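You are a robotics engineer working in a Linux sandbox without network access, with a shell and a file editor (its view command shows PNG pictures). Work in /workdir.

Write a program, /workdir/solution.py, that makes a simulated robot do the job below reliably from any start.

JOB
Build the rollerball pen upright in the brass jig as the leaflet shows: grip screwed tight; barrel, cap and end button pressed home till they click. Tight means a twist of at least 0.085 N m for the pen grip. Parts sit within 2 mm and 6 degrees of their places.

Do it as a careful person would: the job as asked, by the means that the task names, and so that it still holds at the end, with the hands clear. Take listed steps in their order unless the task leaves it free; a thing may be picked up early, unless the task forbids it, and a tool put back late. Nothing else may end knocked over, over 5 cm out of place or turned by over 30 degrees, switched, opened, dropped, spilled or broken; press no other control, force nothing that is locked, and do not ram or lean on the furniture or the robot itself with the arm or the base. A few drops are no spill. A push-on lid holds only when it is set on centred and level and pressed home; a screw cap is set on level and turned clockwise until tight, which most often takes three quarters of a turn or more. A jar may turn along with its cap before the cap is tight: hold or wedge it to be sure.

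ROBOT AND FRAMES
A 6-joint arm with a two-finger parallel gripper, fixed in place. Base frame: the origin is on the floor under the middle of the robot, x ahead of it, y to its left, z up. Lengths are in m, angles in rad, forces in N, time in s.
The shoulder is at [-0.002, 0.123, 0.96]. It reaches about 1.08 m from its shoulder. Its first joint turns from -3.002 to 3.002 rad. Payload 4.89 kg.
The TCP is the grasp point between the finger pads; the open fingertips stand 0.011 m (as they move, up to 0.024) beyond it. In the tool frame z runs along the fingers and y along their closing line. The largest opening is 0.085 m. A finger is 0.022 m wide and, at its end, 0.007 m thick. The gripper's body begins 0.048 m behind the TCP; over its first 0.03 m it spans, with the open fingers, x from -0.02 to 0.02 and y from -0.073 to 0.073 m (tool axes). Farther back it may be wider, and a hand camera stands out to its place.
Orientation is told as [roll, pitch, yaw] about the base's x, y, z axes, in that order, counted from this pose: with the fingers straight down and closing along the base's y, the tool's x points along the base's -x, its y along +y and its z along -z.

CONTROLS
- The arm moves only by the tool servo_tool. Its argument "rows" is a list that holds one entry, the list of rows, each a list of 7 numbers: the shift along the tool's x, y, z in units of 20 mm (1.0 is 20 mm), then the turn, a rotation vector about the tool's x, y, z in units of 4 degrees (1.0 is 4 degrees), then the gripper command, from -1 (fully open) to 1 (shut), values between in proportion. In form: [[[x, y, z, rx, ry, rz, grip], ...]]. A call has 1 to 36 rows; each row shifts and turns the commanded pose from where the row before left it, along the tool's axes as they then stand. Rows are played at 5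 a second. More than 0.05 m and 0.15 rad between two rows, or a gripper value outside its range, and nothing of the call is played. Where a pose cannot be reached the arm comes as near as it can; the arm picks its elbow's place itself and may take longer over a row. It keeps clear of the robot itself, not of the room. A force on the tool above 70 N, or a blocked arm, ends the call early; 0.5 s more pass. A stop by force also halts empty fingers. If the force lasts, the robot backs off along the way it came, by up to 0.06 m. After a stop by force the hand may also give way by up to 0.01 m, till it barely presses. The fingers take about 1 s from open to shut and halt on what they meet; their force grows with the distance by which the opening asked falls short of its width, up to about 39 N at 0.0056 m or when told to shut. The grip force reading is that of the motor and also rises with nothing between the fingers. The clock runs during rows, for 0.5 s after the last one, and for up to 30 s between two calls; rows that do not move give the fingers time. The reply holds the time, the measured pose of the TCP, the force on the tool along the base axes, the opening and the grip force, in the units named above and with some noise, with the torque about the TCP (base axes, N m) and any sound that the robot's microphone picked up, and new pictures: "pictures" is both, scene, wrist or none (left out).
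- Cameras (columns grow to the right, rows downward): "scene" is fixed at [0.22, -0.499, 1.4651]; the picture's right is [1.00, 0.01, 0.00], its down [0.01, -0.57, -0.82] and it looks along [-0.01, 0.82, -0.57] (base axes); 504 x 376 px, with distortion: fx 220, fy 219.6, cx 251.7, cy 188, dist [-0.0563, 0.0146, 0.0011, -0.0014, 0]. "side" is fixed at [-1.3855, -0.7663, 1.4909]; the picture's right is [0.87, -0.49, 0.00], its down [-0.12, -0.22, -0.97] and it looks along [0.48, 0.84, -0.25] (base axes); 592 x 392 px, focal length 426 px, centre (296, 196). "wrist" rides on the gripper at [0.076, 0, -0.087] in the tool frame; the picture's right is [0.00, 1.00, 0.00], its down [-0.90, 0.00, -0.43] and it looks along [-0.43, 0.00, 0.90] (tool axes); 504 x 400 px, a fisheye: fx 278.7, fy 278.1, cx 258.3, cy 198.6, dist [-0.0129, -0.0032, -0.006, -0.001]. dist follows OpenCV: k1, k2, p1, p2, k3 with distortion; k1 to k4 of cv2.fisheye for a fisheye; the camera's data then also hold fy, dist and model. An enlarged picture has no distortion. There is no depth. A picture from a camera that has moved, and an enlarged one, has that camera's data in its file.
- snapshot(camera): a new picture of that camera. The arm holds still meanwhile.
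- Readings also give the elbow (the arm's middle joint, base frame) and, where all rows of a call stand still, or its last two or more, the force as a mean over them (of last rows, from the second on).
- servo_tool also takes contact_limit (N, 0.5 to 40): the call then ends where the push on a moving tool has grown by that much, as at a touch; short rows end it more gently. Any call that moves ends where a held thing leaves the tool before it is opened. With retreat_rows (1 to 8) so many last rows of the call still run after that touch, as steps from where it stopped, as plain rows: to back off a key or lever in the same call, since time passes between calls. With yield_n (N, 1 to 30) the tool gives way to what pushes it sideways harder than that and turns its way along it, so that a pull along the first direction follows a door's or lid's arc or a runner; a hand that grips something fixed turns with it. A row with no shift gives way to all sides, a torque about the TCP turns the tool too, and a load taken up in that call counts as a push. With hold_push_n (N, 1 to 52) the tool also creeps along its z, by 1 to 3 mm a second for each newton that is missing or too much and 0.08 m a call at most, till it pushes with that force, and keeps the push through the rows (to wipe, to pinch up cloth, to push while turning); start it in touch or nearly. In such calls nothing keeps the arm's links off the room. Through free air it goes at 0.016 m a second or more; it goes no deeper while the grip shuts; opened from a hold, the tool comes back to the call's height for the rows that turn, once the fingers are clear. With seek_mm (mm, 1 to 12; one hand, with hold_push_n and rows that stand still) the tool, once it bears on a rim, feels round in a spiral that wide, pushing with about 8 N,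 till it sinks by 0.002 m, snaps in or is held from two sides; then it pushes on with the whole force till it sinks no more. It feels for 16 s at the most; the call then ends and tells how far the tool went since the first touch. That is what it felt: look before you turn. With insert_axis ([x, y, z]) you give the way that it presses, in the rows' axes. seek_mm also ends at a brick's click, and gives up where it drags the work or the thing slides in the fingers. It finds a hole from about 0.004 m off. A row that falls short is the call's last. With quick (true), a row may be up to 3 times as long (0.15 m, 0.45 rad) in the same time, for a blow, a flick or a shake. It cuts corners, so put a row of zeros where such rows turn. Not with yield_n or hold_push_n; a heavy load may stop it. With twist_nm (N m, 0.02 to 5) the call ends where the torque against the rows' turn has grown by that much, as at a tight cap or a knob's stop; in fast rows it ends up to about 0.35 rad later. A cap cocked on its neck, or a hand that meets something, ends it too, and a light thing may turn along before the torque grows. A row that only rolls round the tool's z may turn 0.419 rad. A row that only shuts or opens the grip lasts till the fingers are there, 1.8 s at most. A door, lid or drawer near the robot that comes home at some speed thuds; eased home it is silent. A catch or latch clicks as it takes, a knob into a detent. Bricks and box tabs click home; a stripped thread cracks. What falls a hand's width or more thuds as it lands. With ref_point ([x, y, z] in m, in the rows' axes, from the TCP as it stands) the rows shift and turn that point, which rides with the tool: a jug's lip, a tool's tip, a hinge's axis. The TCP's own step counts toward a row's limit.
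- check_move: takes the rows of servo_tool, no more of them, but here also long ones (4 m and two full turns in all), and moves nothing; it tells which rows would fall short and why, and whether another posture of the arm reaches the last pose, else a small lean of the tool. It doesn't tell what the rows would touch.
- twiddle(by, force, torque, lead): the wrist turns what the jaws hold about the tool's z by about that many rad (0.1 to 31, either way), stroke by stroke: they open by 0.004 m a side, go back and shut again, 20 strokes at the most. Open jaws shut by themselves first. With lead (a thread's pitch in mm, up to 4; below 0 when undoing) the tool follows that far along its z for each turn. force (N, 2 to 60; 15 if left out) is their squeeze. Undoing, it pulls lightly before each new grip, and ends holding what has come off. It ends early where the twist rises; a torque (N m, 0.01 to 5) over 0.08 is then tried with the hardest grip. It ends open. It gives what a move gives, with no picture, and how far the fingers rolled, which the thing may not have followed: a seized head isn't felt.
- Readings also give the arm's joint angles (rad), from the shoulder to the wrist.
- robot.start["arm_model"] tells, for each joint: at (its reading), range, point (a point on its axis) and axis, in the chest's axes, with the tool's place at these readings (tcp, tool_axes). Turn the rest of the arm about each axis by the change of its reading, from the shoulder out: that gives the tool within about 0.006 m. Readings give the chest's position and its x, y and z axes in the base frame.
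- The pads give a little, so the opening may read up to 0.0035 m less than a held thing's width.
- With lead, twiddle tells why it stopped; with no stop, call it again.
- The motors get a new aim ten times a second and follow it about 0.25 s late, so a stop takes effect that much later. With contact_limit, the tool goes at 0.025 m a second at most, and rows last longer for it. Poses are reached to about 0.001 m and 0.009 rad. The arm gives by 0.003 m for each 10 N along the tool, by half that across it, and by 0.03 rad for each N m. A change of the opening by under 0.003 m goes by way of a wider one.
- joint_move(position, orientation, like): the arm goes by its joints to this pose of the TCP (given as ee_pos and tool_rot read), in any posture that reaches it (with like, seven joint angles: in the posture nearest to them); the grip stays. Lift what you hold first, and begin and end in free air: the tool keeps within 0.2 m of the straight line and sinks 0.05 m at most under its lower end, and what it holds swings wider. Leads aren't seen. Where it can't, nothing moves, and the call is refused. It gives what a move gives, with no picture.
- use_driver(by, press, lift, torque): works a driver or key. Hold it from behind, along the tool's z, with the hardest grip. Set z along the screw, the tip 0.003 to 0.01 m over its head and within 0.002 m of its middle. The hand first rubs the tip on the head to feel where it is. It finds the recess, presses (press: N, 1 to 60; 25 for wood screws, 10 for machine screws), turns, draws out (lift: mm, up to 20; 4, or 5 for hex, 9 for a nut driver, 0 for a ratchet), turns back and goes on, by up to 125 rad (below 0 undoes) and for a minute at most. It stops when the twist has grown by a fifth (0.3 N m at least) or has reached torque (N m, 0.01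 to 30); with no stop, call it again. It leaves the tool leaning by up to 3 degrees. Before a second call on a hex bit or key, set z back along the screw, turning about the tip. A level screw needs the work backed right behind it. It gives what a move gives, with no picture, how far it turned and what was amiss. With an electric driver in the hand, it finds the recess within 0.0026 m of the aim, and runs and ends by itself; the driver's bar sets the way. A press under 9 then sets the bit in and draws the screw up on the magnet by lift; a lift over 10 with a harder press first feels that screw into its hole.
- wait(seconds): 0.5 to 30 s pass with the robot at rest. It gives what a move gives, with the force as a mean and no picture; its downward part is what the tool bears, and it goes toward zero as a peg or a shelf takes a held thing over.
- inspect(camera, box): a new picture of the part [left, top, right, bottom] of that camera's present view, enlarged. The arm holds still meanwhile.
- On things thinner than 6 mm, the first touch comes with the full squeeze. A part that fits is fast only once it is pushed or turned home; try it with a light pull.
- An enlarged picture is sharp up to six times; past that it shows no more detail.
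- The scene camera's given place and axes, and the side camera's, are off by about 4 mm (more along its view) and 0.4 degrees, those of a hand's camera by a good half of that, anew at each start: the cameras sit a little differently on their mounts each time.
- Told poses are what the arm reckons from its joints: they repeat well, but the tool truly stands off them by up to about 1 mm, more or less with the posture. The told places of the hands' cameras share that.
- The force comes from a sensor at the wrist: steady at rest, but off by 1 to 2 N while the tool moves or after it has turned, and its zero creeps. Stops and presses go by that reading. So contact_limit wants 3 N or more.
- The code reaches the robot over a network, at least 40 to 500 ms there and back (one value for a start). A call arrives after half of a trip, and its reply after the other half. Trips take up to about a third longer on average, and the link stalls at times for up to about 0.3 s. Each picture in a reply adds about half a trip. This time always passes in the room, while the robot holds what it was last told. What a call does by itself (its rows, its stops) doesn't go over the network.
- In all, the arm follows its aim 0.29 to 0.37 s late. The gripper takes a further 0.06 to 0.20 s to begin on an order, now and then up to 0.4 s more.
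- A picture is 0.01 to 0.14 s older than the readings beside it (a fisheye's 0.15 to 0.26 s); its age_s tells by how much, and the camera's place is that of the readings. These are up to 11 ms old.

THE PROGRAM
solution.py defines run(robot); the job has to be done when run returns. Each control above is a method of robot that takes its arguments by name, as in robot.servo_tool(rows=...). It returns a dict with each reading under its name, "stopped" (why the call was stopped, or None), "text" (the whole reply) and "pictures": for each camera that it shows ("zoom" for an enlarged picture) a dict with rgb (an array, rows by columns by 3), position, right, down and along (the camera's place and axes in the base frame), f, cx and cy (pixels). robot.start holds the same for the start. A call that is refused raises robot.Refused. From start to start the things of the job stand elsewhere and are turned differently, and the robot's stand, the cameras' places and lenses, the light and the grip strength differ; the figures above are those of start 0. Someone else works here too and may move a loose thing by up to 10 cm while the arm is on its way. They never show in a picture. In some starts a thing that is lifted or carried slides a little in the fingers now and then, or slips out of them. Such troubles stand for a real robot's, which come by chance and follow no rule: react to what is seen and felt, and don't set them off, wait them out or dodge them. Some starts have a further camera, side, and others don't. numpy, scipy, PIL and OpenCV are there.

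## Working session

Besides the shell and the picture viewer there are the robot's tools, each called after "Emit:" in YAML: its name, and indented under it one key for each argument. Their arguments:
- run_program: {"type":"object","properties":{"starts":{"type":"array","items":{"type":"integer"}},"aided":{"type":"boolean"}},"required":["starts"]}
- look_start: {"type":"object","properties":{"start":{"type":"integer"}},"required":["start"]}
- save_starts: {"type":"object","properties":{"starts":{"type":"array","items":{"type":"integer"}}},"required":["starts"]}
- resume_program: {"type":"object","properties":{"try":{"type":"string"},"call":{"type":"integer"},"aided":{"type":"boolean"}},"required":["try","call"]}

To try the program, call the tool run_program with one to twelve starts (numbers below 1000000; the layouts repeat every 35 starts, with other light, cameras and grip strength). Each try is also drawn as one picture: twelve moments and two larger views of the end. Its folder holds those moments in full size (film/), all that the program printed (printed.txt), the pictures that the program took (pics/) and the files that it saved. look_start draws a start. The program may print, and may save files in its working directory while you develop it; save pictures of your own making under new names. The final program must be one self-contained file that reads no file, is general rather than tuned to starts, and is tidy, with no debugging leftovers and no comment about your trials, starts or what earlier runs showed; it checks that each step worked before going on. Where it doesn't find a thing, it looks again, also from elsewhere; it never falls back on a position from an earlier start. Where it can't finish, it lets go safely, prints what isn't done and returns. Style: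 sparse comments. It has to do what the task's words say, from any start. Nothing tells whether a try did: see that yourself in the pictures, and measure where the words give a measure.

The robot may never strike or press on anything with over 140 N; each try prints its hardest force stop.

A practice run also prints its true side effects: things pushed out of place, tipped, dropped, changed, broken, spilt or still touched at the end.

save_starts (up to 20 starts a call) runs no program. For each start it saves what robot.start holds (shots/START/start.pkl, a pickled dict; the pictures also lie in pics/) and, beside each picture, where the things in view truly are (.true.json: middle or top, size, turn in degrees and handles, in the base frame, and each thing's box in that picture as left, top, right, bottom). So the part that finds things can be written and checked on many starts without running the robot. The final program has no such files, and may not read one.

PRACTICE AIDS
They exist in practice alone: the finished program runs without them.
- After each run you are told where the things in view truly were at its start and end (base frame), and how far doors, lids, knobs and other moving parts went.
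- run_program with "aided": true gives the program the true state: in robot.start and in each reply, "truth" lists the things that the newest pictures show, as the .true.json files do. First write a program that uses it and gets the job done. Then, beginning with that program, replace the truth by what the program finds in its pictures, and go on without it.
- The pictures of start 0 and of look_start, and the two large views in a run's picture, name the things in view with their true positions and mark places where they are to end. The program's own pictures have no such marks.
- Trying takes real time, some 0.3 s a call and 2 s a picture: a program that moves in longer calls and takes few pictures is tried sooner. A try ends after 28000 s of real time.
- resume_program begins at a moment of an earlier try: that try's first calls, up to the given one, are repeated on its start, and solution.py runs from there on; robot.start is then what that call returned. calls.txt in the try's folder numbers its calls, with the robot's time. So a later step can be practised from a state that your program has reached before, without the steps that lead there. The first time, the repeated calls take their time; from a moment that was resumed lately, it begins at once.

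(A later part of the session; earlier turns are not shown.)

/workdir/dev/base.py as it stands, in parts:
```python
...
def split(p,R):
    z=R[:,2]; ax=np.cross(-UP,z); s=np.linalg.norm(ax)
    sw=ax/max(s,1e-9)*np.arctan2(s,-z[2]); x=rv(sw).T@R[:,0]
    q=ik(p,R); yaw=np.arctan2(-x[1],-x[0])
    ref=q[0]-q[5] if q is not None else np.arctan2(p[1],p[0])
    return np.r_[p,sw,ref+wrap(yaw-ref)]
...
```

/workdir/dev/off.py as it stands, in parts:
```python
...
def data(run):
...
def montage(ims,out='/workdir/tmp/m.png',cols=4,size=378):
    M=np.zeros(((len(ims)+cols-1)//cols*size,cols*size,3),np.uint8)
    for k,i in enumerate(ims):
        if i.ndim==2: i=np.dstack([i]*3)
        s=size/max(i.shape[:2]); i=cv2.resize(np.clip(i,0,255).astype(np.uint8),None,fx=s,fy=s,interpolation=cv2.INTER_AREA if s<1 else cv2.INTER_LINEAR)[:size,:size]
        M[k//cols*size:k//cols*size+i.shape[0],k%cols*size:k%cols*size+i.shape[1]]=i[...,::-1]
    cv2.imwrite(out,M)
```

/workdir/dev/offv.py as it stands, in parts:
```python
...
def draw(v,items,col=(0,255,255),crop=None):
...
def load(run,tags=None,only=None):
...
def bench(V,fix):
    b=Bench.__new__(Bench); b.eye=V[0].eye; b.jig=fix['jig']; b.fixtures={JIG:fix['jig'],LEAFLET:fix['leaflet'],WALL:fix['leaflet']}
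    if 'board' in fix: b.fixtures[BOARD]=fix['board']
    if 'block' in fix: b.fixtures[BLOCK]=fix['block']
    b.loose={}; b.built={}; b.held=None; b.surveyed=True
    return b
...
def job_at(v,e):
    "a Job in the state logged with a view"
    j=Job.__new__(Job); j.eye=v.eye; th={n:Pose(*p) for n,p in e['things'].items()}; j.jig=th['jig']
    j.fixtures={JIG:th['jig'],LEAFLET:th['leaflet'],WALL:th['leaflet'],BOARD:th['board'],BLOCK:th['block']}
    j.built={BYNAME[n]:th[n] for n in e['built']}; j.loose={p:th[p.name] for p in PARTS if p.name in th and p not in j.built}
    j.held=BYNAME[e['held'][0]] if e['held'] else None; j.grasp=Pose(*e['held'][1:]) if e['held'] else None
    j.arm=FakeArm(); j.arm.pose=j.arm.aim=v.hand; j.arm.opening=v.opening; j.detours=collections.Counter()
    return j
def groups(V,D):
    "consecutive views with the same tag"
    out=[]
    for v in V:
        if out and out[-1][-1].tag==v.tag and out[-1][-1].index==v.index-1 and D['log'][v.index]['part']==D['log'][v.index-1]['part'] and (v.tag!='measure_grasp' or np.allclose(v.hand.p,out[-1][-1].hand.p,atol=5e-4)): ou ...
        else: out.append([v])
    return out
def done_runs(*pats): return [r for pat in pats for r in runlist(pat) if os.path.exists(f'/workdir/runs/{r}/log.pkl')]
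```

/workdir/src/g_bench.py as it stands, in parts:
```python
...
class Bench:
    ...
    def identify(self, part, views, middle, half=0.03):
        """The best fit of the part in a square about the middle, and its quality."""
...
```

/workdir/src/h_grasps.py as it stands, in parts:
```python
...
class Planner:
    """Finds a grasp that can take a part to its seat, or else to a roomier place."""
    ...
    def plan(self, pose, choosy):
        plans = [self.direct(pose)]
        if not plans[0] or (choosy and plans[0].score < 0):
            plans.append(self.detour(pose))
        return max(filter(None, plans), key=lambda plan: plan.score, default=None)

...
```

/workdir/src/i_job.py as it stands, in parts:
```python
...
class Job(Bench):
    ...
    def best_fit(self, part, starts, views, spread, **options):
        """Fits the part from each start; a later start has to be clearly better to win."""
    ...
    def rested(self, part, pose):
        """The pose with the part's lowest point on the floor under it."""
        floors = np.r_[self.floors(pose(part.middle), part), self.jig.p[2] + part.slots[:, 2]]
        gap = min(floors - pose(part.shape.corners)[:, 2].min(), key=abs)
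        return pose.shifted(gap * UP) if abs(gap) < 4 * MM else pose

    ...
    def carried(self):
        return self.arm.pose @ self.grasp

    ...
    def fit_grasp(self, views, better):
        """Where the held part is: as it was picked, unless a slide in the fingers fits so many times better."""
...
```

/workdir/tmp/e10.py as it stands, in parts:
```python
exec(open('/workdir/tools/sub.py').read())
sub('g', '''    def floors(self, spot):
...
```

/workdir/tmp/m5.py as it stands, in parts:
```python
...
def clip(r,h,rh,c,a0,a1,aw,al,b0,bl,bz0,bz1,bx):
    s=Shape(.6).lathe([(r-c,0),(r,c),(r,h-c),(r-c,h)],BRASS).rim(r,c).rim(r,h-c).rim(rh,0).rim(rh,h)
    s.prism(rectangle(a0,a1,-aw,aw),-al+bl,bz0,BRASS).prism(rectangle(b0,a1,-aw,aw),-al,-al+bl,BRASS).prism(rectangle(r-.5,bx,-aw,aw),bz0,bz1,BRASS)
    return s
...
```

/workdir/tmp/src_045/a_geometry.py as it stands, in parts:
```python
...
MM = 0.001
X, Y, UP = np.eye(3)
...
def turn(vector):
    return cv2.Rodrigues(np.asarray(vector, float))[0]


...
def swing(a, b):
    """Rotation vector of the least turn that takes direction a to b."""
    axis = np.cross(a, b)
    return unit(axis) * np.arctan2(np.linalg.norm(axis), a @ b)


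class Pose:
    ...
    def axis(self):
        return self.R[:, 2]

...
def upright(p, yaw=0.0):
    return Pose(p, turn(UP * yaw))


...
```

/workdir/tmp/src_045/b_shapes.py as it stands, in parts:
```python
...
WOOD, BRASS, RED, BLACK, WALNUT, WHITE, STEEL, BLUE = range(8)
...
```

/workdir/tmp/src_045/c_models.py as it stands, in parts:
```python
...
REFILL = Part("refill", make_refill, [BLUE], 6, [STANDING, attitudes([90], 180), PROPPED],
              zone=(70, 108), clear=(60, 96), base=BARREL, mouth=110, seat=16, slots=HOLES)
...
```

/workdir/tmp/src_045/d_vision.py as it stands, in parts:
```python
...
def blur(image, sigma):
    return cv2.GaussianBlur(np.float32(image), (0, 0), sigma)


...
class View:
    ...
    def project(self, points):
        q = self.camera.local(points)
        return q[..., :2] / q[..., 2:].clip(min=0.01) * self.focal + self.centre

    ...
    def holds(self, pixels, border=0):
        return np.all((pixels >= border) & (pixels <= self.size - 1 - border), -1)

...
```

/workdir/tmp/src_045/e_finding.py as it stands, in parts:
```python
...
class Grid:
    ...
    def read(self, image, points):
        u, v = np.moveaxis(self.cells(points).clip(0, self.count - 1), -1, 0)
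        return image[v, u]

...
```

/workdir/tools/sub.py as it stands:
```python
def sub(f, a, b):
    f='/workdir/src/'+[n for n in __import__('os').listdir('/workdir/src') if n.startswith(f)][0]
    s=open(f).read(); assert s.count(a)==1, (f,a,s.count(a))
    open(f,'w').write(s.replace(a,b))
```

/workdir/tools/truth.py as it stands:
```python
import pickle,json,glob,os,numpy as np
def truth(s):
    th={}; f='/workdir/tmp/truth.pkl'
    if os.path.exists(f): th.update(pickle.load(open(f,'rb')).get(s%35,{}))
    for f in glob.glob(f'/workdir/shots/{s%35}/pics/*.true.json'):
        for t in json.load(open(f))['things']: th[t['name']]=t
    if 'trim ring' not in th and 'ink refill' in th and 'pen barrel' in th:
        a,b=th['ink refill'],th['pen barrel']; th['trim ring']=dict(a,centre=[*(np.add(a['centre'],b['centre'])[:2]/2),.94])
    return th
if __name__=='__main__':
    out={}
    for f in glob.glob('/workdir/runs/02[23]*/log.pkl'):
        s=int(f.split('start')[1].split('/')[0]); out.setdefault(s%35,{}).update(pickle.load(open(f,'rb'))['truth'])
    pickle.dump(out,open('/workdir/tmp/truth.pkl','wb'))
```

```bash
cd /workdir && export OMP_NUM_THREADS=1 OPENBLAS_NUM_THREADS=1 && sed -i 's/j.detours=collections.Counter()/j.detours=collections.Counter(); j.missed=[]/; s/b.held=None; b.surveyed=True/b.held=None; b.missed=[]/' dev/offv.py && cat > tmp/q1.py <<'EOF'
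exec(open('/workdir/dev/off.py').read()); exec(open('/workdir/dev/offv.py').read())
ims=[]
for idx,spot in (([57,58],[195.2,827.9,902]),([111,112],[199.1,829,902]),([74,75],[203.6,829,902]),([170,171],[205.1,836.5,902])):
    idx=[i for i in idx]
    V,D=load('046_start245',only=idx)
    print([v.tag for v in V])
    j=job_at(V[0],D['log'][idx[0]]); t=time.time()
    pose,q=j.identify(REFILL,V,np.array(spot)*1e-3)
    print(round(q,2),pose and (pose.p*1e3).round(1),pose and pose.axis.round(2),round(time.time()-t,1))
    if pose:
        ims+=[draw(v,[(REFILL.shape,pose)]) for v in V]
        j.loose[REFILL]=pose; pl=Planner(j,REFILL).plan(j.rested(REFILL,pose),True); print(pl and (pl.direct,pl.score))
montage(ims,cols=4,size=378)
EOF
python3 tmp/q1.py
```

```text
['examine', 'examine']
0.14 [191.  824.6 914.1] [ 1.    0.02 -0.  ] 5.3
(False, np.float64(0.21295233779523554))
['examine', 'examine']
0.17 [190.9 825.4 914.4] [ 0.99 -0.11 -0.01] 5.2
(False, np.float64(0.302665953778424))
['examine', 'scan']
0.51 [209.9 826.7 904.4] [-0.44 -0.7   0.57] 1.4
(True, np.float64(0.7611352566477956))
['examine', 'examine']
0.25 [192.8 834.9 913.8] [ 0.85 -0.49  0.2 ] 5.5
(True, np.float64(0.6315675488092304))
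```

View /workdir/tmp/m.png

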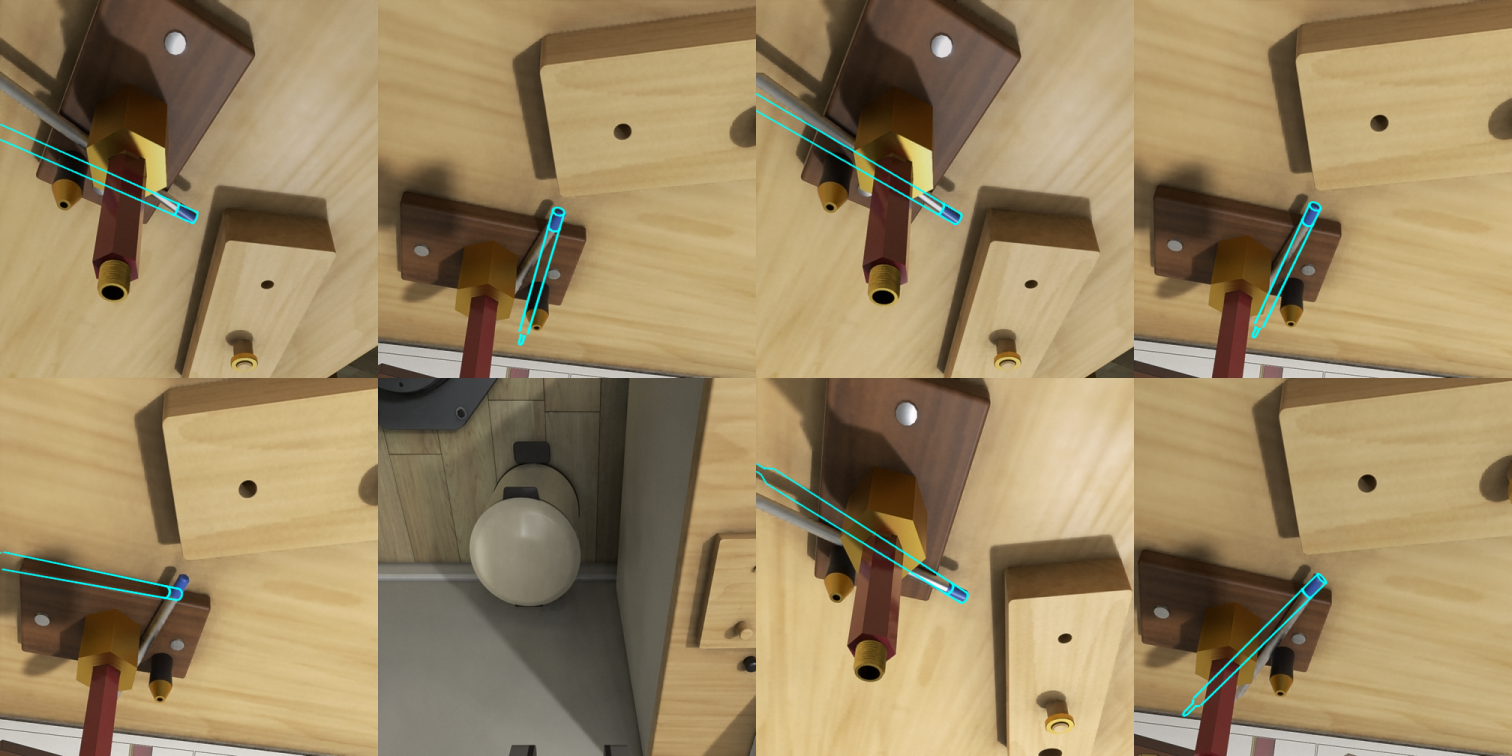

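```bash
cd /workdir && cat src/d_vision.py
```

```text
# ---------------------------------------------------------------- seeing

WOOD_RGB = np.array([205.0, 175.0, 115.0])
ACCOUNTS_FOR = {WHITE: range(8), BRASS: [BRASS], RED: [RED], BLACK: [BLACK, BLUE], WALNUT: [RED]}
ROUNDS = (1.0, 0.7, 0.5, 0.35, 0.25, 0.15)
SCANT = 15                    # so few points of an outline tell little
FULL, LOG_STEP = 100, 1e-4    # evidence and log brightness are stored as whole numbers


def blur(image, sigma):
    return cv2.GaussianBlur(np.float32(image), (0, 0), sigma)


def resample(image, pixels):
    return cv2.remap(image, pixels, None, cv2.INTER_LINEAR, borderMode=cv2.BORDER_REPLICATE)


def presence(evidence, colours):
    """A picture (0 to 1) of where one of the colours is."""
    return evidence[colours].max(0).clip(min=0) / np.float32(FULL)


class Eye:
    """The wrist camera: its told mount, the error of that mount, and its colour cast."""

    def __init__(self, picture, hand):
        self.centre, self.focal = np.array([picture["cx"], picture["cy"]]), picture["f"]
        self.size = np.array(picture["rgb"].shape[1::-1])
        self.mount = hand.inverse() @ camera_pose(picture)
        self.error = np.zeros(6)
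        self.gain = np.ones(3)

    def box(self, hand, point, radius):
        """The part of the fisheye picture that shows a ball about the point."""
        q = (hand @ self.mount).local(point)
        middle = self.centre + self.focal * np.arctan2(np.hypot(q[0], q[1]), q[2]) * unit(q[:2])
        half = np.clip(self.focal * radius / np.linalg.norm(q), self.size[0] / 12, self.size[1] / 2)
        middle = middle.clip(half, self.size - half)
        return [*(middle - half), *(middle + half)]

    def balance(self, views):
        """Takes the colour cast from the wood in views that show mostly the table."""
        pixels = np.concatenate([blur(view.rgb, 0.8)[::3, ::3].reshape(-1, 3) for view in views]) + 1
        gains = WOOD_RGB / WOOD_RGB[1] * pixels[:, 1:2] / pixels
        wood = np.all(np.abs(np.log(gains)) < [0.13, 1, 0.2], 1) & (pixels[:, 0] > 90) & (pixels[:, 0] < 248)
        if wood.mean() > 0.02:
            self.gain = np.median(gains[wood & (pixels[:, 0] >= np.percentile(pixels[wood, 0], 40))], 0)
        for view in views:
            view.classify()


def camera_pose(picture):
    u, _, v = np.linalg.svd(np.c_[picture["right"], picture["down"], picture["along"]])
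    return Pose(picture["position"], u @ v)


class View:
    """An enlarged picture, with the evidence that each pixel gives for or against each colour."""

    def __init__(self, picture, hand, opening, eye):
        self.hand, self.opening, self.eye = hand, opening, eye
        self.mount = hand.inverse() @ camera_pose(picture)
        self.focal, self.centre = picture["f"], np.array([picture["cx"], picture["cy"]])
        self.rgb = picture["rgb"]
        self.size = np.array(self.rgb.shape[1::-1])
        self.classify()

    def classify(self):
        raw = blur(self.rgb, 0.8)
        balanced = raw * np.float32(self.eye.gain)
        restored, burnt = balanced.copy(), (raw > 250) & (raw[..., 2:] < 0.85 * raw[..., 1:2])
        for k in (1, 0):    # a warm colour that is burnt out is taken to be at least as warm as wood
            like_wood = restored[..., k + 1] * WOOD_RGB[k] / WOOD_RGB[k + 1]
            restored[..., k] = np.maximum(restored[..., k], like_wood * burnt[..., k])
        exposure = 210 / max(np.percentile(restored[::4, ::4, 0], 85), 60.0)
        self.logs = np.uint16(np.log(balanced * exposure + 10).clip(max=6.5) / LOG_STEP)
        r, g, b = cv2.split(np.float32(np.log(restored * exposure + 10)))
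        light, red, yellow = r - np.log(220), r - g, g - b
        margins = np.empty((8, *r.shape), np.float32)
        margins[BRASS] = (yellow - 0.8 * red - 0.40) / 0.08
        crimson = np.interp(red - yellow, (-0.17, -0.08, 0.1, 0.22), (-1, 0.3, 0.4, 1))
        margins[RED] = np.minimum(crimson, (red - 0.23) / 0.06)
        margins[WALNUT] = np.minimum((red - 0.55 * yellow - 0.06) / 0.04, (0.16 - red + yellow) / 0.08)
        grey = np.minimum((-0.1 - light).clip(min=0) / 0.3, (0.26 - red - yellow) / 0.1)
        dark = np.min([(-1.0 - light) / 0.25, (0.29 - red) / 0.06, (0.56 - yellow) / 0.08], 0)
        margins[BLACK] = np.maximum(dark, grey)
        margins[WHITE] = np.minimum((light + 0.7) / 0.1, (0.34 - red - yellow) / 0.1)
        margins[BLUE] = np.minimum((-0.04 - red - yellow) / 0.15, np.minimum(b - 4.2, -0.3 - light) / 0.2)
        margins[WOOD] = -np.max(margins[[BRASS, RED, WALNUT, BLACK, WHITE]], 0)
        shade = cv2.morphologyEx(light, cv2.MORPH_BLACKHAT, np.ones((81, 81), np.uint8))
        margins[STEEL] = np.minimum((shade - 0.12) / 0.1, np.minimum(-margins[BRASS], (0.16 - red + yellow) / 0.08))
        glare = (raw[..., :2].min(2) > 248) | ((light > -0.15) & (red + yellow < 0.2))
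        mirroring = glare | (light < -1.6)
        margins[BRASS][mirroring] = margins[BRASS][mirroring].clip(min=0)
        self.evidence = np.int8(margins.clip(-1, 1) * FULL)

    @property
    def camera(self):
        return self.hand @ Pose(self.mount.p + self.eye.error[:3], turn(self.eye.error[3:]) @ self.mount.R)

    def project(self, points):
        q = self.camera.local(points)
        return q[..., :2] / q[..., 2:].clip(min=0.01) * self.focal + self.centre

    def ray(self, pixel):
        return unit(self.camera.R @ np.r_[(pixel - self.centre) / self.focal, 1])

    def holds(self, pixels, border=0):
        return np.all((pixels >= border) & (pixels <= self.size - 1 - border), -1)

    def scale(self, point):
        """Pixels to a metre at the point."""
        return self.focal / max(0.05, self.camera.local(point)[2])

    def sample(self, maps, colours, pixels):
        u, v = np.moveaxis(pixels.round().clip(0, self.size - 1).astype(int), -1, 0)
        return maps[colours, v, u] / FULL * self.holds(pixels)

    def hidden(self, points, others):
        mask = np.zeros(len(points), bool)
        for shape, pose in [(hand_shape(self.opening), self.hand), *others]:
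            mask |= shape.hides(pose.local(self.camera.p), pose.local(points))
        return mask

    def silhouette(self, solids, margin):
        """The pixels that convex solids cover, widened by so many pixels."""
        mask = np.zeros(self.size[::-1], np.uint8)
        for corners in solids:
            if self.camera.local(corners)[:, 2].min() > 0.02:
                hull = cv2.convexHull(self.project(corners).round().astype(np.int32))
                cv2.fillConvexPoly(mask, hull, 1)
                cv2.polylines(mask, [hull], True, 1, 2 * int(margin) + 1)
        return mask > 0

    def unexplained(self, others):
        """The evidence, without what the fingers and the other known things account for."""
        maps = self.evidence.copy()
        pieces = [(pose(corners), colour) for shape, pose in [(hand_shape(self.opening), self.hand), *others]
                  for corners, _, colour in shape.pieces]
        for colour, layers in ACCOUNTS_FOR.items():
            mask = self.silhouette([corners for corners, own in pieces if own == colour], 2)
            for layer in layers:
                own = maps[layer][mask]
                maps[layer][mask] = ((own - 0.4 * FULL) / 0.6).clip(min=-FULL) if colour == WALNUT else own.clip(max=0)
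        return maps

    def flat(self, image, points):
        """The image at a raster of points, and which of them it shows."""
        pixels = self.project(points).astype(np.float32)
        return resample(image, pixels), self.holds(pixels, 3)

    def edge_offsets(self, pixels, normals, colours, width):
        """For each outline point: how far along its normal the likeliest edge lies, and its weight."""
        steps = np.arange(-int(2.5 * width) - 4, int(2.5 * width) + 5)
        lines = (pixels[:, None] + steps[:, None] * normals[:, None]).astype(np.float32)
        along = (normals[:, None, ::-1] * [1.5, -1.5]).astype(np.float32)
        profile = np.mean([resample(self.logs, lines + k * along) for k in (-1, 0, 1)], 0) * LOG_STEP
        change = profile[:, 2:] - profile[:, :-2]
        grey = change.mean(2)
        strength = (grey ** 2 + 6 * np.sum((change - grey[..., None]) ** 2, 2))[:, 1:-1]
        slope = np.linalg.norm(np.exp(profile[:, 2:]) - np.exp(profile[:, :-2]), axis=2)
        a, b, c = slope[:, :-2], slope[:, 1:-1], slope[:, 2:]
        offsets = steps[2:-2] + (0.5 * (a - c) / np.minimum(a - 2 * b + c, -1e-6)).clip(-0.5, 0.5)
        inside = self.sample(self.evidence, colours[:, None], lines[:, :-4])
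        faint = np.where(np.isin(colours, (WOOD, STEEL)), 0.05, 0.12)[:, None]
        weights = (b > a) * (b >= c) * strength / (strength + faint ** 2) * (0.6 + 0.4 * inside)
        weights = weights * np.exp(-0.5 * (offsets / width) ** 2) * ((colours != WOOD)[:, None] | (grey[:, 1:-1] < 0))
        best = np.arange(len(pixels)), weights.argmax(1)
        return offsets[best], weights[best]


def agreement(shape, places, turns, views, maps, shown=itertools.repeat(1)):
    """For many poses: the area on which the views show the shape's colours, less the area on which they don't."""
    points = shape.skin[:, :3] @ turns.transpose(0, 2, 1) + places[:, None]
    score, area = np.zeros(len(places)), np.zeros(len(places))
    for view, evidence, mask in zip(views, maps, shown):
        if view.holds(view.project(places), -np.abs(shape.skin[:, :3]).max() * view.scale(places[0])).any():
            sight = np.einsum("hi,hij->hj", unit(view.camera.p - places), turns)
            pixels = view.project(points)
            facing = (sight @ shape.skin[:, 3:6].T).clip(min=0) * (shape.skin[:, 6] * mask) * view.holds(pixels)
            score += np.sum(facing * view.sample(evidence, shape.skin[:, 7].astype(int), pixels), 1)
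            area += facing.sum(1)
    return score, area


def in_sight(shape, pose, views, others):
    """For each view: which points of the skin are not covered."""
    points = pose(shape.skin[:, :3] + 0.6 * MM * shape.skin[:, 3:6])
    return [~view.hidden(points, [(shape, pose), *others]) for view in views]


def colour_share(shape, pose, views, maps, others=()):
    score, area = agreement(shape, pose.p[None], pose.R[None], views, maps, in_sight(shape, pose, views, others))
    return max(0, score[0] / (area[0] + 1e-9))


def spill(shape, pose, views, maps, colours):
    """How much of these colours lies just outside the shape's outline."""
    solids, bands = [pose(piece[0]) for piece in shape.pieces], [np.zeros(1)]
    for view, evidence in zip(views, maps):
        inner, outer = (view.silhouette(solids, 1 + margin * view.scale(pose.p)) for margin in (0.6 * MM, 3 * MM))
        bands.append(presence(evidence[:, outer & ~inner], colours))
    return np.mean(np.concatenate(bands) > 0.6)


def climb(shape, pose, views, maps, spread, others=(), axes=np.eye(3), count=120):
    """Improves the colour agreement by random steps within the spread (3 shifts, 3 turns, along the axes)."""
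    chance = np.random.default_rng(0)
    middle = shape.skin[:, :3].mean(0)
    for index, size in enumerate(ROUNDS):
        if index % 3 == 0:
            shown = in_sight(shape, pose, views, others)
        steps = chance.normal(size=(count, 6)) * spread * size * (chance.random((count, 6)) < 0.6)
        steps[0] = 0
        turns = Rotation.from_rotvec(steps[:, 3:] @ axes.T).as_matrix() @ pose.R
        places = pose(middle) + steps[:, :3] @ axes.T - turns @ middle
        score = agreement(shape, places, turns, views, maps, shown)[0]
        pose = Pose(places[score.argmax()], turns[score.argmax()])
    return pose, score.max()


def refine(shape, pose, views, spread, others=(), reach=1.5 * MM, axes=np.eye(3), prior=None, pivot=(0, 0, 0),
           calibrate=False):
    """Fits the shape's outline to the edges in the views; gives the pose and the share of the outline found.

    The unknowns are the pose (within its spread), the error of the camera's mount and a widening of the outline.
    """
    prior, eye = prior or pose, views[0].eye
    spread = np.r_[spread, np.repeat([2 * MM, 0.004], 3) * calibrate, 0.15 * MM] + 1e-7
    support = 0.0
    for index, size in enumerate((1, 1, 0.7, 0.5, 0.35, 0.25, 0.15, 0, 0)):
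        if index % 3 == 0:
            outlines = []
            for view in views:
                outline = shape.outline(pose.local(view.camera.p))
                seen = view.holds(view.project(pose(outline[0])), 3)
                seen[seen] = ~view.hidden(pose(outline[0][seen]), others)
                if seen.sum() > 5:
                    outlines.append((view, *(a[seen] for a in outline)))
            if not outlines:
                return pose, 0.0
        off = np.r_[(pose(pivot) - prior(pivot)) @ axes, turn_vector(pose.R @ prior.R.T) @ axes,
                    eye.error * calibrate, 0]
        matrix, vector, found = np.diag(spread ** -2), -off / spread ** 2, []
        for view, points, across, colours in outlines:
            points, camera = pose(points), view.camera
            pixels = view.project(points)
            normals = unit(view.project(points + 1e-4 * across @ pose.R.T) - pixels)
            scale = view.scale(points.mean(0))
            width = max(1.3, scale * max(0.25 * MM, reach * size))
            offsets, weights = view.edge_offsets(pixels, normals, colours, width)
            q = camera.local(points)
            pull = np.c_[normals, -np.sum(normals * q[:, :2], 1) / q[:, 2]] * view.focal / q[:, 2:] @ camera.R.T
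            rows = np.c_[pull @ axes, np.cross(points - pose(pivot), pull) @ axes,
                         -pull @ view.hand.R, -np.cross(points - camera.p, pull) @ view.hand.R, np.full(len(q), scale)]
            trust = weights * min(1, 60 / len(points)) / width ** 2
            matrix, vector = matrix + rows.T @ (rows * trust[:, None]), vector + rows.T @ (trust * offsets)
            found.append(weights)
        step = np.linalg.solve(matrix, vector)
        R = turn(axes @ step[3:6]) @ pose.R
        pose = Pose(pose(pivot) + axes @ step[:3] - R @ pivot, R)
        eye.error = eye.error + step[6:12] * calibrate
        support = np.concatenate(found).sum() / (sum(map(len, found)) + SCANT)
    return pose, support
```

```bash
cd /workdir && export OMP_NUM_THREADS=1 OPENBLAS_NUM_THREADS=1 && grep -l "examine refill" runs/0{3,4}*/say.txt | while read f; do awk -v f=$f '/== barrel/{s=1} s&&/examine refill.*refill/{print f, $0}' $f; done | cut -c1-140; cat > tmp/q2.py <<'EOF'
exec(open('/workdir/dev/off.py').read()); exec(open('/workdir/dev/offv.py').read())
V,D=load('046_start245',only=[51,57,58,170,173,174,50])
def ev(v):
    raw=blur(v.rgb,0.8); bal=raw*np.float32(v.eye.gain); ex=210/max(np.percentile(bal[::4,::4,0],85),60.)
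    r,g,b=cv2.split(np.float32(np.log(bal*ex+10))); light,red,yellow=r-np.log(220),r-g,g-b
    return light,red,yellow
def show(m): 
    m=m.clip(-1,1); return np.uint8(np.dstack([(-m).clip(min=0)*120,m.clip(min=0)*255,0*m]))
a,b,c=[],[],[]
for v in V[:5]:
    light,red,yellow=ev(v)
    a.append(v.rgb); b.append(show(v.evidence[STEEL]/100))
    new=np.maximum(np.minimum(v.evidence[STEEL],-v.evidence[WALNUT])/100,np.minimum((0.42-red-yellow)/0.1,(light+1.3)/.2))
    new=np.minimum(new,-v.evidence[WALNUT]/100)
    c.append(show(new))
montage(a+b+c,cols=5,size=300)
EOF
python3 tmp/q2.py
```

```text
runs/030_start144/say.txt [148 349s v53]   examine refill [676.8 362.9 902. ] -> ['refill']
runs/030_start144/say.txt [163 384s v56]   examine refill [681.8 363.4 902.8] -> ['refill']
runs/030_start144/say.txt [213 506s v74]   examine refill [661.7 232.6 902. ] -> ['refill']
runs/030_start144/say.txt [226 536s v77]   examine refill [670.1 230.8 914.4] -> ['refill']
runs/030_start144/say.txt [235 557s v80]   examine refill [670.2 229.6 916.5] -> ['refill']
runs/038_start192/say.txt [164 372s v53]   examine refill [692.7 427.4 898.5] -> ['refill']
runs/038_start211/say.txt [133 308s v51]   examine refill [789.9 330.5 902.7] -> ['refill']
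runs/038_start211/say.txt [155 358s v55]   examine refill [526.4 110.3 921.2] -> ['refill']
runs/038_start211/say.txt [181 413s v62]   examine refill [750.9 233.1 914.7] -> ['refill']
runs/038_start211/say.txt [207 483s v69]   examine refill [536.8  93.7 920.7] -> ['refill']
runs/038_start214/say.txt [136 348s v53]   examine refill [665.2 359.6 902.2] -> ['refill']
runs/038_start214/say.txt [157 406s v56]   examine refill [437.5 122.8 919.9] -> ['refill']
runs/038_start214/say.txt [174 446s v59]   examine refill [436.8 122.4 899.2] -> ['refill']
runs/040_start238/say.txt [122 294s v47]   examine refill [ 874.7 -268.3  899.3] -> ['refill']
runs/046_start245/say.txt [287 605s v113]    examine refill [199.1 829.  902. ] -> ['refill']
runs/046_start245/say.txt [311 658s v124]   examine refill [197.4 829.1 902. ] -> ['refill']
runs/046_start245/say.txt [329 697s v128]   examine refill [211.2 834.3 897.2] -> ['refill']
runs/046_start245/say.txt [430 919s v172]    examine refill [205.1 836.5 902. ] -> ['refill']
runs/046_start245/say.txt [450 968s v175]   examine refill [242.2 604.4 920.6] -> ['refill']
runs/046_start252/say.txt [126 302s v48]   examine refill [585.8 -46.7 899.5] -> ['refill']
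```

View /workdir/tmp/m.png

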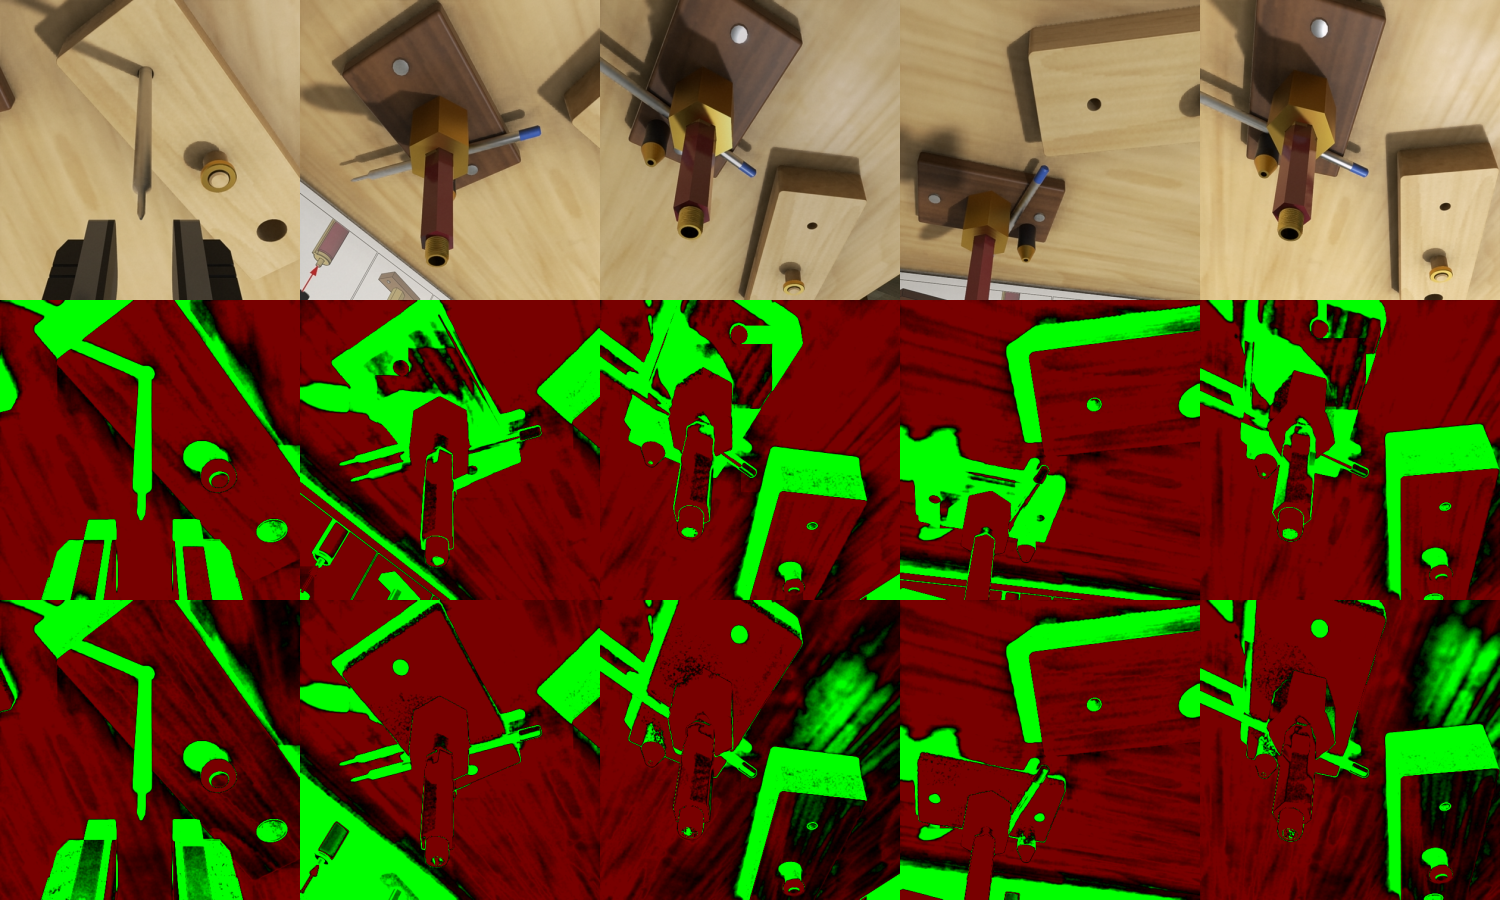

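```bash
cd /workdir && export OMP_NUM_THREADS=1 OPENBLAS_NUM_THREADS=1 && cat > tmp/q3.py <<'EOF'
import sys
exec(open('/workdir/dev/off.py').read()); exec(open('/workdir/dev/offv.py').read())
def job(run):
    D=data(run); idx=[i for i,e in enumerate(D['log']) if e['part']=='refill' and e['tag'] in('approach','measure_grasp','see_on_pen','examine')]
    V,D=load(run,only=idx); out=[]
    for G in groups(V,D):
        tag=G[0].tag
        for g in ([G[i:i+2] for i in range(0,len(G)-1,2)] if tag=='examine' else [G]):
            e=D['log'][g[0].index]; j=job_at(g[0],e); g[0].eye.error=e['error']
            if tag=='examine':
                nxt=[Pose(*x['things']['refill']) for x in D['log'][g[-1].index+1:] if 'refill' in x['things'] and not x['held'] and 'refill' not in x['built']]
                if not nxt: continue
                spot=nxt[0](REFILL.mark)
                if not all(v.holds(v.project(spot),30) for v in g): continue
                pose,q=j.identify(REFILL,g,spot); ref=nxt[0]
            elif tag=='approach':
                ref=j.loose[REFILL]; pose,q=j.best_fit(REFILL,[ref],g,[1.5*MM,1.5*MM,0,.01,.01,.04],pivot=REFILL.zone.mean()*UP)
            elif tag=='measure_grasp':
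                ref=j.carried(); pose,q=j.fit_grasp(g,2.0)
            else:
                ref=upright(j.jig.p+REFILL.seat*UP); pose,q=j.best_fit(REFILL,[ref],g[:2],[1.5*MM,1.5*MM,2*MM,.01,.01,.03],pivot=.111*UP)
            out.append(((run,g[0].index+1,tag),(q,pose and pose.p,pose and pose.axis)))
    return out
with Pool(2) as P: R=dict(sum(P.map(job,done_runs('030_start144','037*','038*','040*','046*'),1),[]))
pickle.dump(R,open(sys.argv[1],'wb'))
EOF
time python3 tmp/q3.py tmp/q3_old.pkl && cat > tmp/e11.py <<'EOF'
exec(open('/workdir/tools/sub.py').read())
sub('d', '''        margins[STEEL] = np.minimum((shade - 0.12) / 0.1, np.minimum(-margins[BRASS], (0.16 - red + yellow) / 0.08))
''', '''        dull = np.maximum((shade - 0.12) / 0.1, margins[WHITE])
        margins[STEEL] = np.min([dull, -margins[BRASS], -margins[WALNUT], (0.16 - red + yellow) / 0.08], 0)
''')
EOF
python3 tmp/e11.py && time python3 tmp/q3.py tmp/q3_new.pkl && cat > tmp/q4.py <<'EOF'
import pickle,numpy as np
A,B=(pickle.load(open(f'/workdir/tmp/q3_{n}.pkl','rb')) for n in('old','new'))
for tag in ('approach','measure_grasp','see_on_pen'):
    K=[k for k in A if k[2]==tag]; a=np.array([A[k][0] for k in K]); b=np.array([B[k][0] for k in K])
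    print(tag,len(K),np.percentile(a,[0,10,50]).round(2),np.percentile(b,[0,10,50]).round(2))
for k in A:
    a,b=A[k],B[k]
    if a[1] is None or b[1] is None: print(k,a[0],b[0]); continue
    d=np.linalg.norm(a[1]-b[1])*1e3; ang=np.degrees(np.arccos(min(1,a[2]@b[2])))
    if k[2]=='examine' or d>.6 or abs(a[0]-b[0])>.15: print(*k,f"{a[0]:.2f} -> {b[0]:.2f} d {d:.1f} ang {ang:.1f}",b[2].round(2))
EOF
python3 tmp/q4.py
```

```text
approach 52 [0.01 0.16 0.95] [0.   0.24 0.95]
measure_grasp 35 [0.28 0.46 0.61] [0.07 0.46 0.6 ]
see_on_pen 34 [0.   0.16 0.65] [0.   0.24 0.8 ]
030_start144 46 examine 0.58 -> 0.62 d 0.1 ang 0.0 [-0.97 -0.23  0.  ]
030_start144 52 examine 0.60 -> 0.83 d 1.7 ang 8.9 [-0.97 -0.23 -0.  ]
030_start144 55 examine 0.65 -> 0.82 d 0.0 ang 0.0 [-0.97 -0.23 -0.  ]
030_start144 63 see_on_pen 0.00 -> 0.00 d 1.0 ang 0.0 [ 0. -0.  1.]
030_start144 67 examine 0.27 -> 0.56 d 0.4 ang 3.2 [-0.98  0.18  0.  ]
030_start144 73 examine 0.29 -> 0.45 d 1.2 ang 6.4 [-0.99  0.14  0.01]
030_start144 75 approach 0.15 -> 0.01 d 0.9 ang 0.5 [-0.96  0.29 -0.  ]
030_start144 76 examine 0.41 -> 0.67 d 0.5 ang 3.3 [-0.99  0.12 -0.01]
030_start144 79 examine 0.50 -> 0.74 d 1.1 ang 6.3 [-0.99  0.12  0.  ]
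030_start144 81 approach 0.33 -> 0.58 d 0.0 ang 0.0 [-0.99  0.12  0.  ]
030_start144 82 measure_grasp 0.56 -> 0.07 d 19.2 ang 12.4 [-0. -0.  1.]
037_start196 49 see_on_pen 0.51 -> 0.78 d 0.5 ang 0.0 [-0.01  0.    1.  ]
037_start203 49 see_on_pen 0.37 -> 0.61 d 0.9 ang 0.4 [-0.    0.01  1.  ]
038_start192 52 examine 0.83 -> 0.83 d 0.0 ang 0.0 [0. 0. 1.]
038_start192 58 see_on_pen 0.57 -> 0.86 d 0.2 ang 0.2 [-0. -0.  1.]
038_start209 49 see_on_pen 0.47 -> 0.63 d 1.7 ang 0.8 [ 0. -0.  1.]
038_start211 46 examine 0.69 -> 0.63 d 0.5 ang 1.0 [ 0.09 -1.   -0.  ]
038_start211 50 examine 0.56 -> 0.63 d 0.1 ang 0.2 [ 0.11 -0.99 -0.01]
038_start211 52 approach 0.04 -> 0.57 d 0.5 ang 0.9 [ 0.11 -0.99 -0.01]
038_start211 54 examine 0.51 -> 0.57 d 0.0 ang 0.0 [ 0.49 -0.87  0.01]
038_start211 56 approach 0.39 -> 0.86 d 0.0 ang 0.0 [ 0.5  -0.87  0.01]
038_start211 57 examine 0.33 -> 0.40 d 0.0 ang 0.0 [ 0.3  -0.95 -0.11]
038_start211 61 examine 0.46 -> 0.47 d 9.5 ang 1.5 [ 0.35 -0.94  0.01]
038_start211 64 examine 0.44 -> 0.56 d 0.1 ang 0.3 [ 0.49 -0.87  0.  ]
038_start211 68 examine 0.70 -> 0.70 d 0.0 ang 0.0 [ 0.5  -0.87 -0.  ]
038_start211 70 approach 0.57 -> 0.91 d 0.0 ang 0.0 [ 0.5  -0.87 -0.  ]
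038_start213 49 see_on_pen 0.00 -> 0.11 d 1.9 ang 0.1 [-0.  0.  1.]
038_start214 46 examine 0.56 -> 0.70 d 0.1 ang 0.4 [-0.99 -0.17 -0.01]
038_start214 52 examine 0.55 -> 0.75 d 0.4 ang 2.3 [-0.99 -0.17  0.02]
038_start214 54 approach 0.29 -> 0.65 d 1.7 ang 0.9 [-0.98 -0.18  0.01]
038_start214 55 examine 0.63 -> 0.75 d 0.0 ang 0.0 [ 0.5  -0.87 -0.  ]
038_start214 57 approach 0.50 -> 0.77 d 0.0 ang 0.0 [ 0.5  -0.86 -0.  ]
038_start214 58 examine 0.55 -> 0.74 d 0.3 ang 1.5 [ 0.51 -0.86  0.  ]
038_start214 60 approach 0.56 -> 0.82 d 0.0 ang 0.0 [ 0.52 -0.86  0.01]
038_start217 49 see_on_pen 0.26 -> 0.35 d 3.3 ang 1.4 [0.   0.01 1.  ]
040_start234 49 see_on_pen 0.63 -> 0.82 d 1.1 ang 0.7 [ 0. -0.  1.]
040_start238 46 examine 0.82 -> 0.82 d 0.0 ang 0.0 [ 0. -0.  1.]
040_start238 52 see_on_pen 0.37 -> 0.53 d 0.1 ang 0.1 [-0.01  0.01  1.  ]
040_start240 49 see_on_pen 0.61 -> 0.85 d 0.3 ang 0.0 [-0. -0.  1.]
046_start245 52 examine 0.45 -> 0.60 d 0.0 ang 0.0 [ 0.98 -0.21 -0.  ]
046_start245 56 examine 0.41 -> 0.50 d 0.7 ang 5.8 [ 0.97 -0.22  0.01]
046_start245 58 examine 0.16 -> 0.52 d 2.9 ang 29.1 [ 0.98 -0.21  0.  ]
046_start245 72 examine 0.37 -> 0.50 d 1.2 ang 23.8 [ 0.98 -0.22  0.  ]
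046_start245 74 examine 0.16 -> 0.59 d 0.6 ang 6.2 [ 0.98 -0.22  0.  ]
046_start245 85 examine 0.30 -> 0.50 d 2.1 ang 10.6 [ 0.95 -0.28  0.14]
046_start245 87 examine 0.15 -> 0.58 d 10.6 ang 145.7 [ 0.98 -0.21  0.  ]
046_start245 110 examine 0.37 -> 0.51 d 1.1 ang 23.3 [ 0.98 -0.22  0.  ]
046_start245 112 examine 0.18 -> 0.60 d 4.1 ang 26.5 [ 0.97 -0.23  0.02]
046_start245 115 examine 0.24 -> 0.50 d 1.1 ang 20.7 [ 0.98 -0.21  0.  ]
046_start245 121 examine 0.22 -> 0.50 d 1.3 ang 11.7 [ 0.98 -0.21  0.  ]
046_start245 123 examine 0.15 -> 0.46 d 0.7 ang 24.2 [ 0.98 -0.21 -0.01]
046_start245 125 approach 0.07 -> 0.00 d 1.4 ang 0.5 [ 0.15 -0.9   0.41]
046_start245 127 examine 0.33 -> 0.50 d 1.2 ang 7.4 [ 0.98 -0.21 -0.  ]
046_start245 131 examine 0.15 -> 0.46 d 1.0 ang 11.6 [ 0.97 -0.25  0.01]
046_start245 137 examine 0.23 -> 0.51 d 1.1 ang 11.2 [ 0.97 -0.25 -0.  ]
046_start245 139 examine 0.14 -> 0.52 d 1.0 ang 12.6 [ 0.97 -0.25 -0.  ]
046_start245 153 examine 0.21 -> 0.52 d 0.9 ang 9.5 [ 0.97 -0.25 -0.  ]
046_start245 155 examine 0.17 -> 0.49 d 0.9 ang 11.5 [ 0.97 -0.25 -0.  ]
046_start245 169 examine 0.14 -> 0.49 d 2.4 ang 21.7 [ 0.97 -0.26  0.  ]
046_start245 171 examine 0.13 -> 0.52 d 1.3 ang 12.8 [ 0.97 -0.25  0.  ]
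046_start245 174 examine 0.63 -> 0.75 d 0.0 ang 0.2 [-0. -1. -0.]
046_start245 176 approach 0.62 -> 0.93 d 0.0 ang 0.0 [-0.01 -1.   -0.  ]
046_start252 47 examine 0.65 -> 0.75 d 0.1 ang 0.2 [-0. -0.  1.]
046_start252 53 see_on_pen 0.20 -> 0.55 d 0.6 ang 0.3 [-0.   -0.01  1.  ]
real	2m14.654s
user	3m14.040s
sys	0m3.676s

real	1m52.797s
user	2m50.013s
sys	0m3.454s
```

```bash
cd /workdir && export OMP_NUM_THREADS=1 OPENBLAS_NUM_THREADS=1 && grep -n "v8[1-4]\]" runs/030_start144/say.txt | cut -c1-190 | head -20; cat > tmp/q5.py <<'EOF'
exec(open('/workdir/dev/off.py').read()); exec(open('/workdir/dev/offv.py').read())
A,B=(pickle.load(open(f'/workdir/tmp/q3_{n}.pkl','rb')) for n in('old','new'))
k=('030_start144',82,'measure_grasp'); V,D=load(k[0],only=[81,82]); V=[v for v in V if v.tag==k[2]]
def show(m): 
    m=m.clip(-1,1); return np.uint8(np.dstack([(-m).clip(min=0)*120,m.clip(min=0)*255,0*m]))
ims=[]
for v in V:
    ims+=[v.rgb,show(v.evidence[STEEL]/100)]+[draw(v,[(REFILL.shape,Pose(R[k][1],turn(swing(UP,R[k][2]))))]) for R in(A,B)]
montage(ims,cols=4,size=378)
EOF
python3 tmp/q5.py
```

```text
93:[238 565s v81]   fit approach q 0.35 moved [ 0.8 -1.2  0.1] turn [-0.  -0.3  1.3] err [-1.3  1.6 -0.4] tilt 90/90
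94:[243 575s v81]  picked w 5.6 miss [ 0.1 -0.3  0.1]
95:[247 582s v83]   fit fit_grasp q 0.07 moved [-0.1 -0.1  0. ] turn [-0.7  0.1  0. ] err [0.6 2.4 0.8] tilt 1/3
96:[247 582s v83]   fit fit_grasp q 0.54 moved [-0.7 -6.7  1. ] turn [-12.8   3.2   0. ] err [-0.1 -4.3  1.9] tilt 13/3
97:[247 582s v83]   fit fit_grasp q 0.57 moved [ 0.4  0.7 -0.3] turn [ 0.8  0.1 -0. ] err [ 0.4 -3.5  1.6] tilt 12/3
```

View /workdir/tmp/m.png

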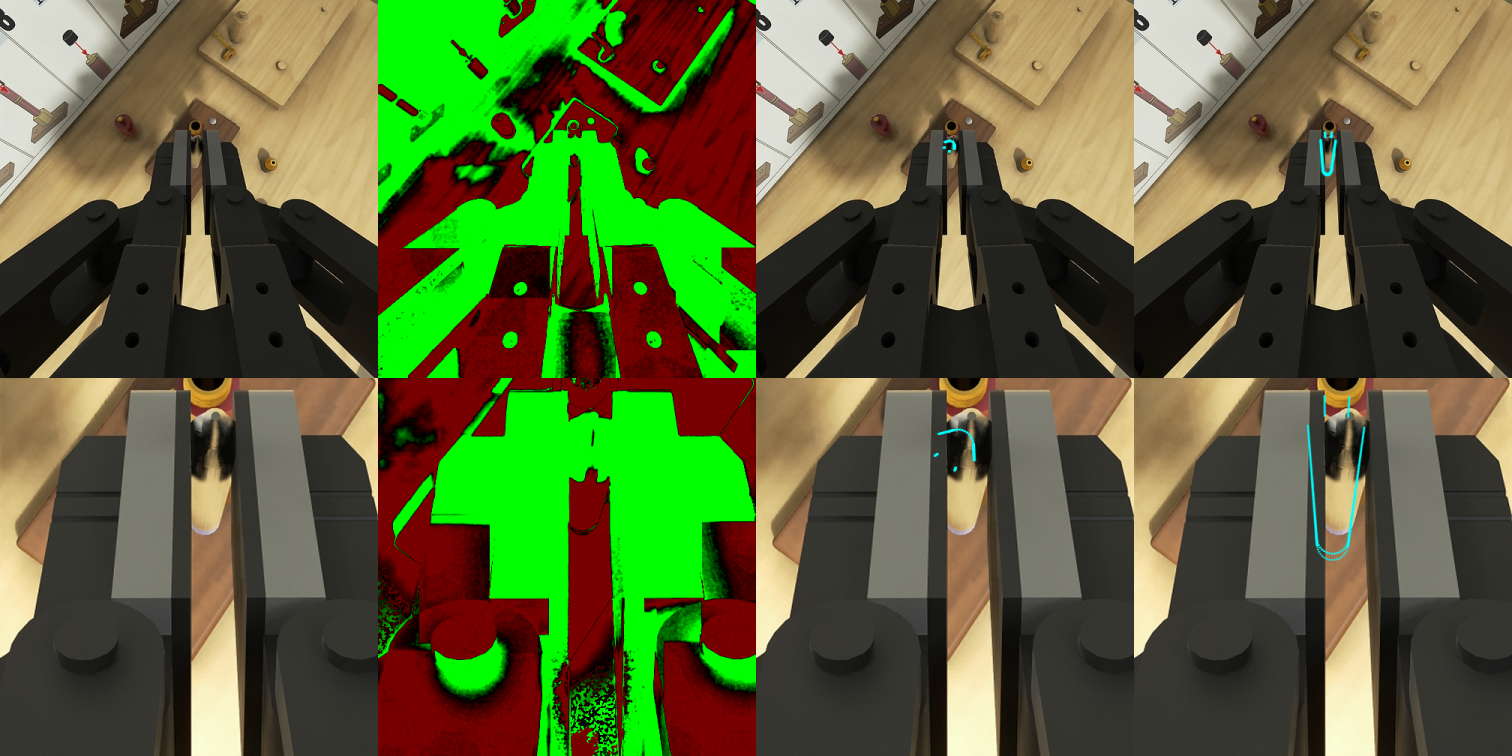

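```bash
cd /workdir; for f in runs/0{27,28,30,35,37,40,46}_*/say.txt; do awk -v f=$f '/\] == /{p=$NF} /picked w/{t=$2; n=$1} /left the tool|slipped out/{print f, p, "picked", n, t, "lost", $1, $2, $6,$7,$8,$9}' $f; done | cut -c6-130 | grep -v "MOVE\|RAISED"; grep -h -o "servo_tool heard:.\{0,40\}" runs/0{27,28,30,35,37,40,46}_*/say.txt | sed 's/\[.*//' | sort | uniq -c
```

```text
027_start22/say.txt clip picked [263 646s lost [265 650s stopped in row 9:
027_start22/say.txt clip picked [263 646s lost [265 650s Trouble('a move ended early
027_start32/say.txt refill picked [122 341s lost [186 499s stopped in row 2:
028_start160/say.txt barrel picked [90 215s lost [92 220s stopped in row 13:
030_start144/say.txt refill picked [128 306s lost [130 311s stopped in row 9:
030_start144/say.txt clip picked [379 942s lost [381 949s heard: thud stopped in
030_start144/say.txt clip picked [379 942s lost [381 949s Trouble('a move ended early
030_start166/say.txt clip picked [284 728s lost [328 818s stopped in row 2:
035_start144/say.txt clip picked [339 897s lost [341 904s stopped in row 24:
035_start157/say.txt clip picked [263 659s lost [296 712s heard: thud stopped in
035_start157/say.txt clip picked [263 659s lost [296 712s Trouble('a move ended early
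037_start203/say.txt clip picked [235 585s lost [237 593s stopped in row 28:
037_start203/say.txt clip picked [235 585s lost [237 593s Trouble('a move ended early
040_start238/say.txt refill picked [113 280s lost [115 282s stopped in row 1:
040_start238/say.txt clip picked [244 670s lost [246 677s stopped in row 23:
040_start238/say.txt clip picked [244 670s lost [246 677s Trouble('a move ended early
040_start240/say.txt cap picked [244 690s lost [246 696s heard: thud stopped in
046_start245/say.txt refill picked [143 309s lost [145 314s stopped in row 9:
046_start250/say.txt grip picked [190 389s lost [192 394s stopped in row 12:
046_start252/say.txt refill picked [119 288s lost [120 291s stopped in row 6:
      2 servo_tool heard: pop None 
    137 servo_tool heard: snap None 
      3 servo_tool heard: snap stopped in row 10:  
      1 servo_tool heard: snap stopped in row 11:  
      2 servo_tool heard: snap stopped in row 17:  
      1 servo_tool heard: snap stopped in row 20:  
      1 servo_tool heard: snap stopped in row 21:  
      2 servo_tool heard: snap stopped in row 28:  
      1 servo_tool heard: snap stopped in row 30:  
      2 servo_tool heard: thud None 
      1 servo_tool heard: thud stopped in row 15: the held thing 
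      1 servo_tool heard: thud stopped in row 17: the held thing 
      1 servo_tool heard: thud stopped in row 3: the held thing l
      1 servo_tool heard: thud, thud None 
```

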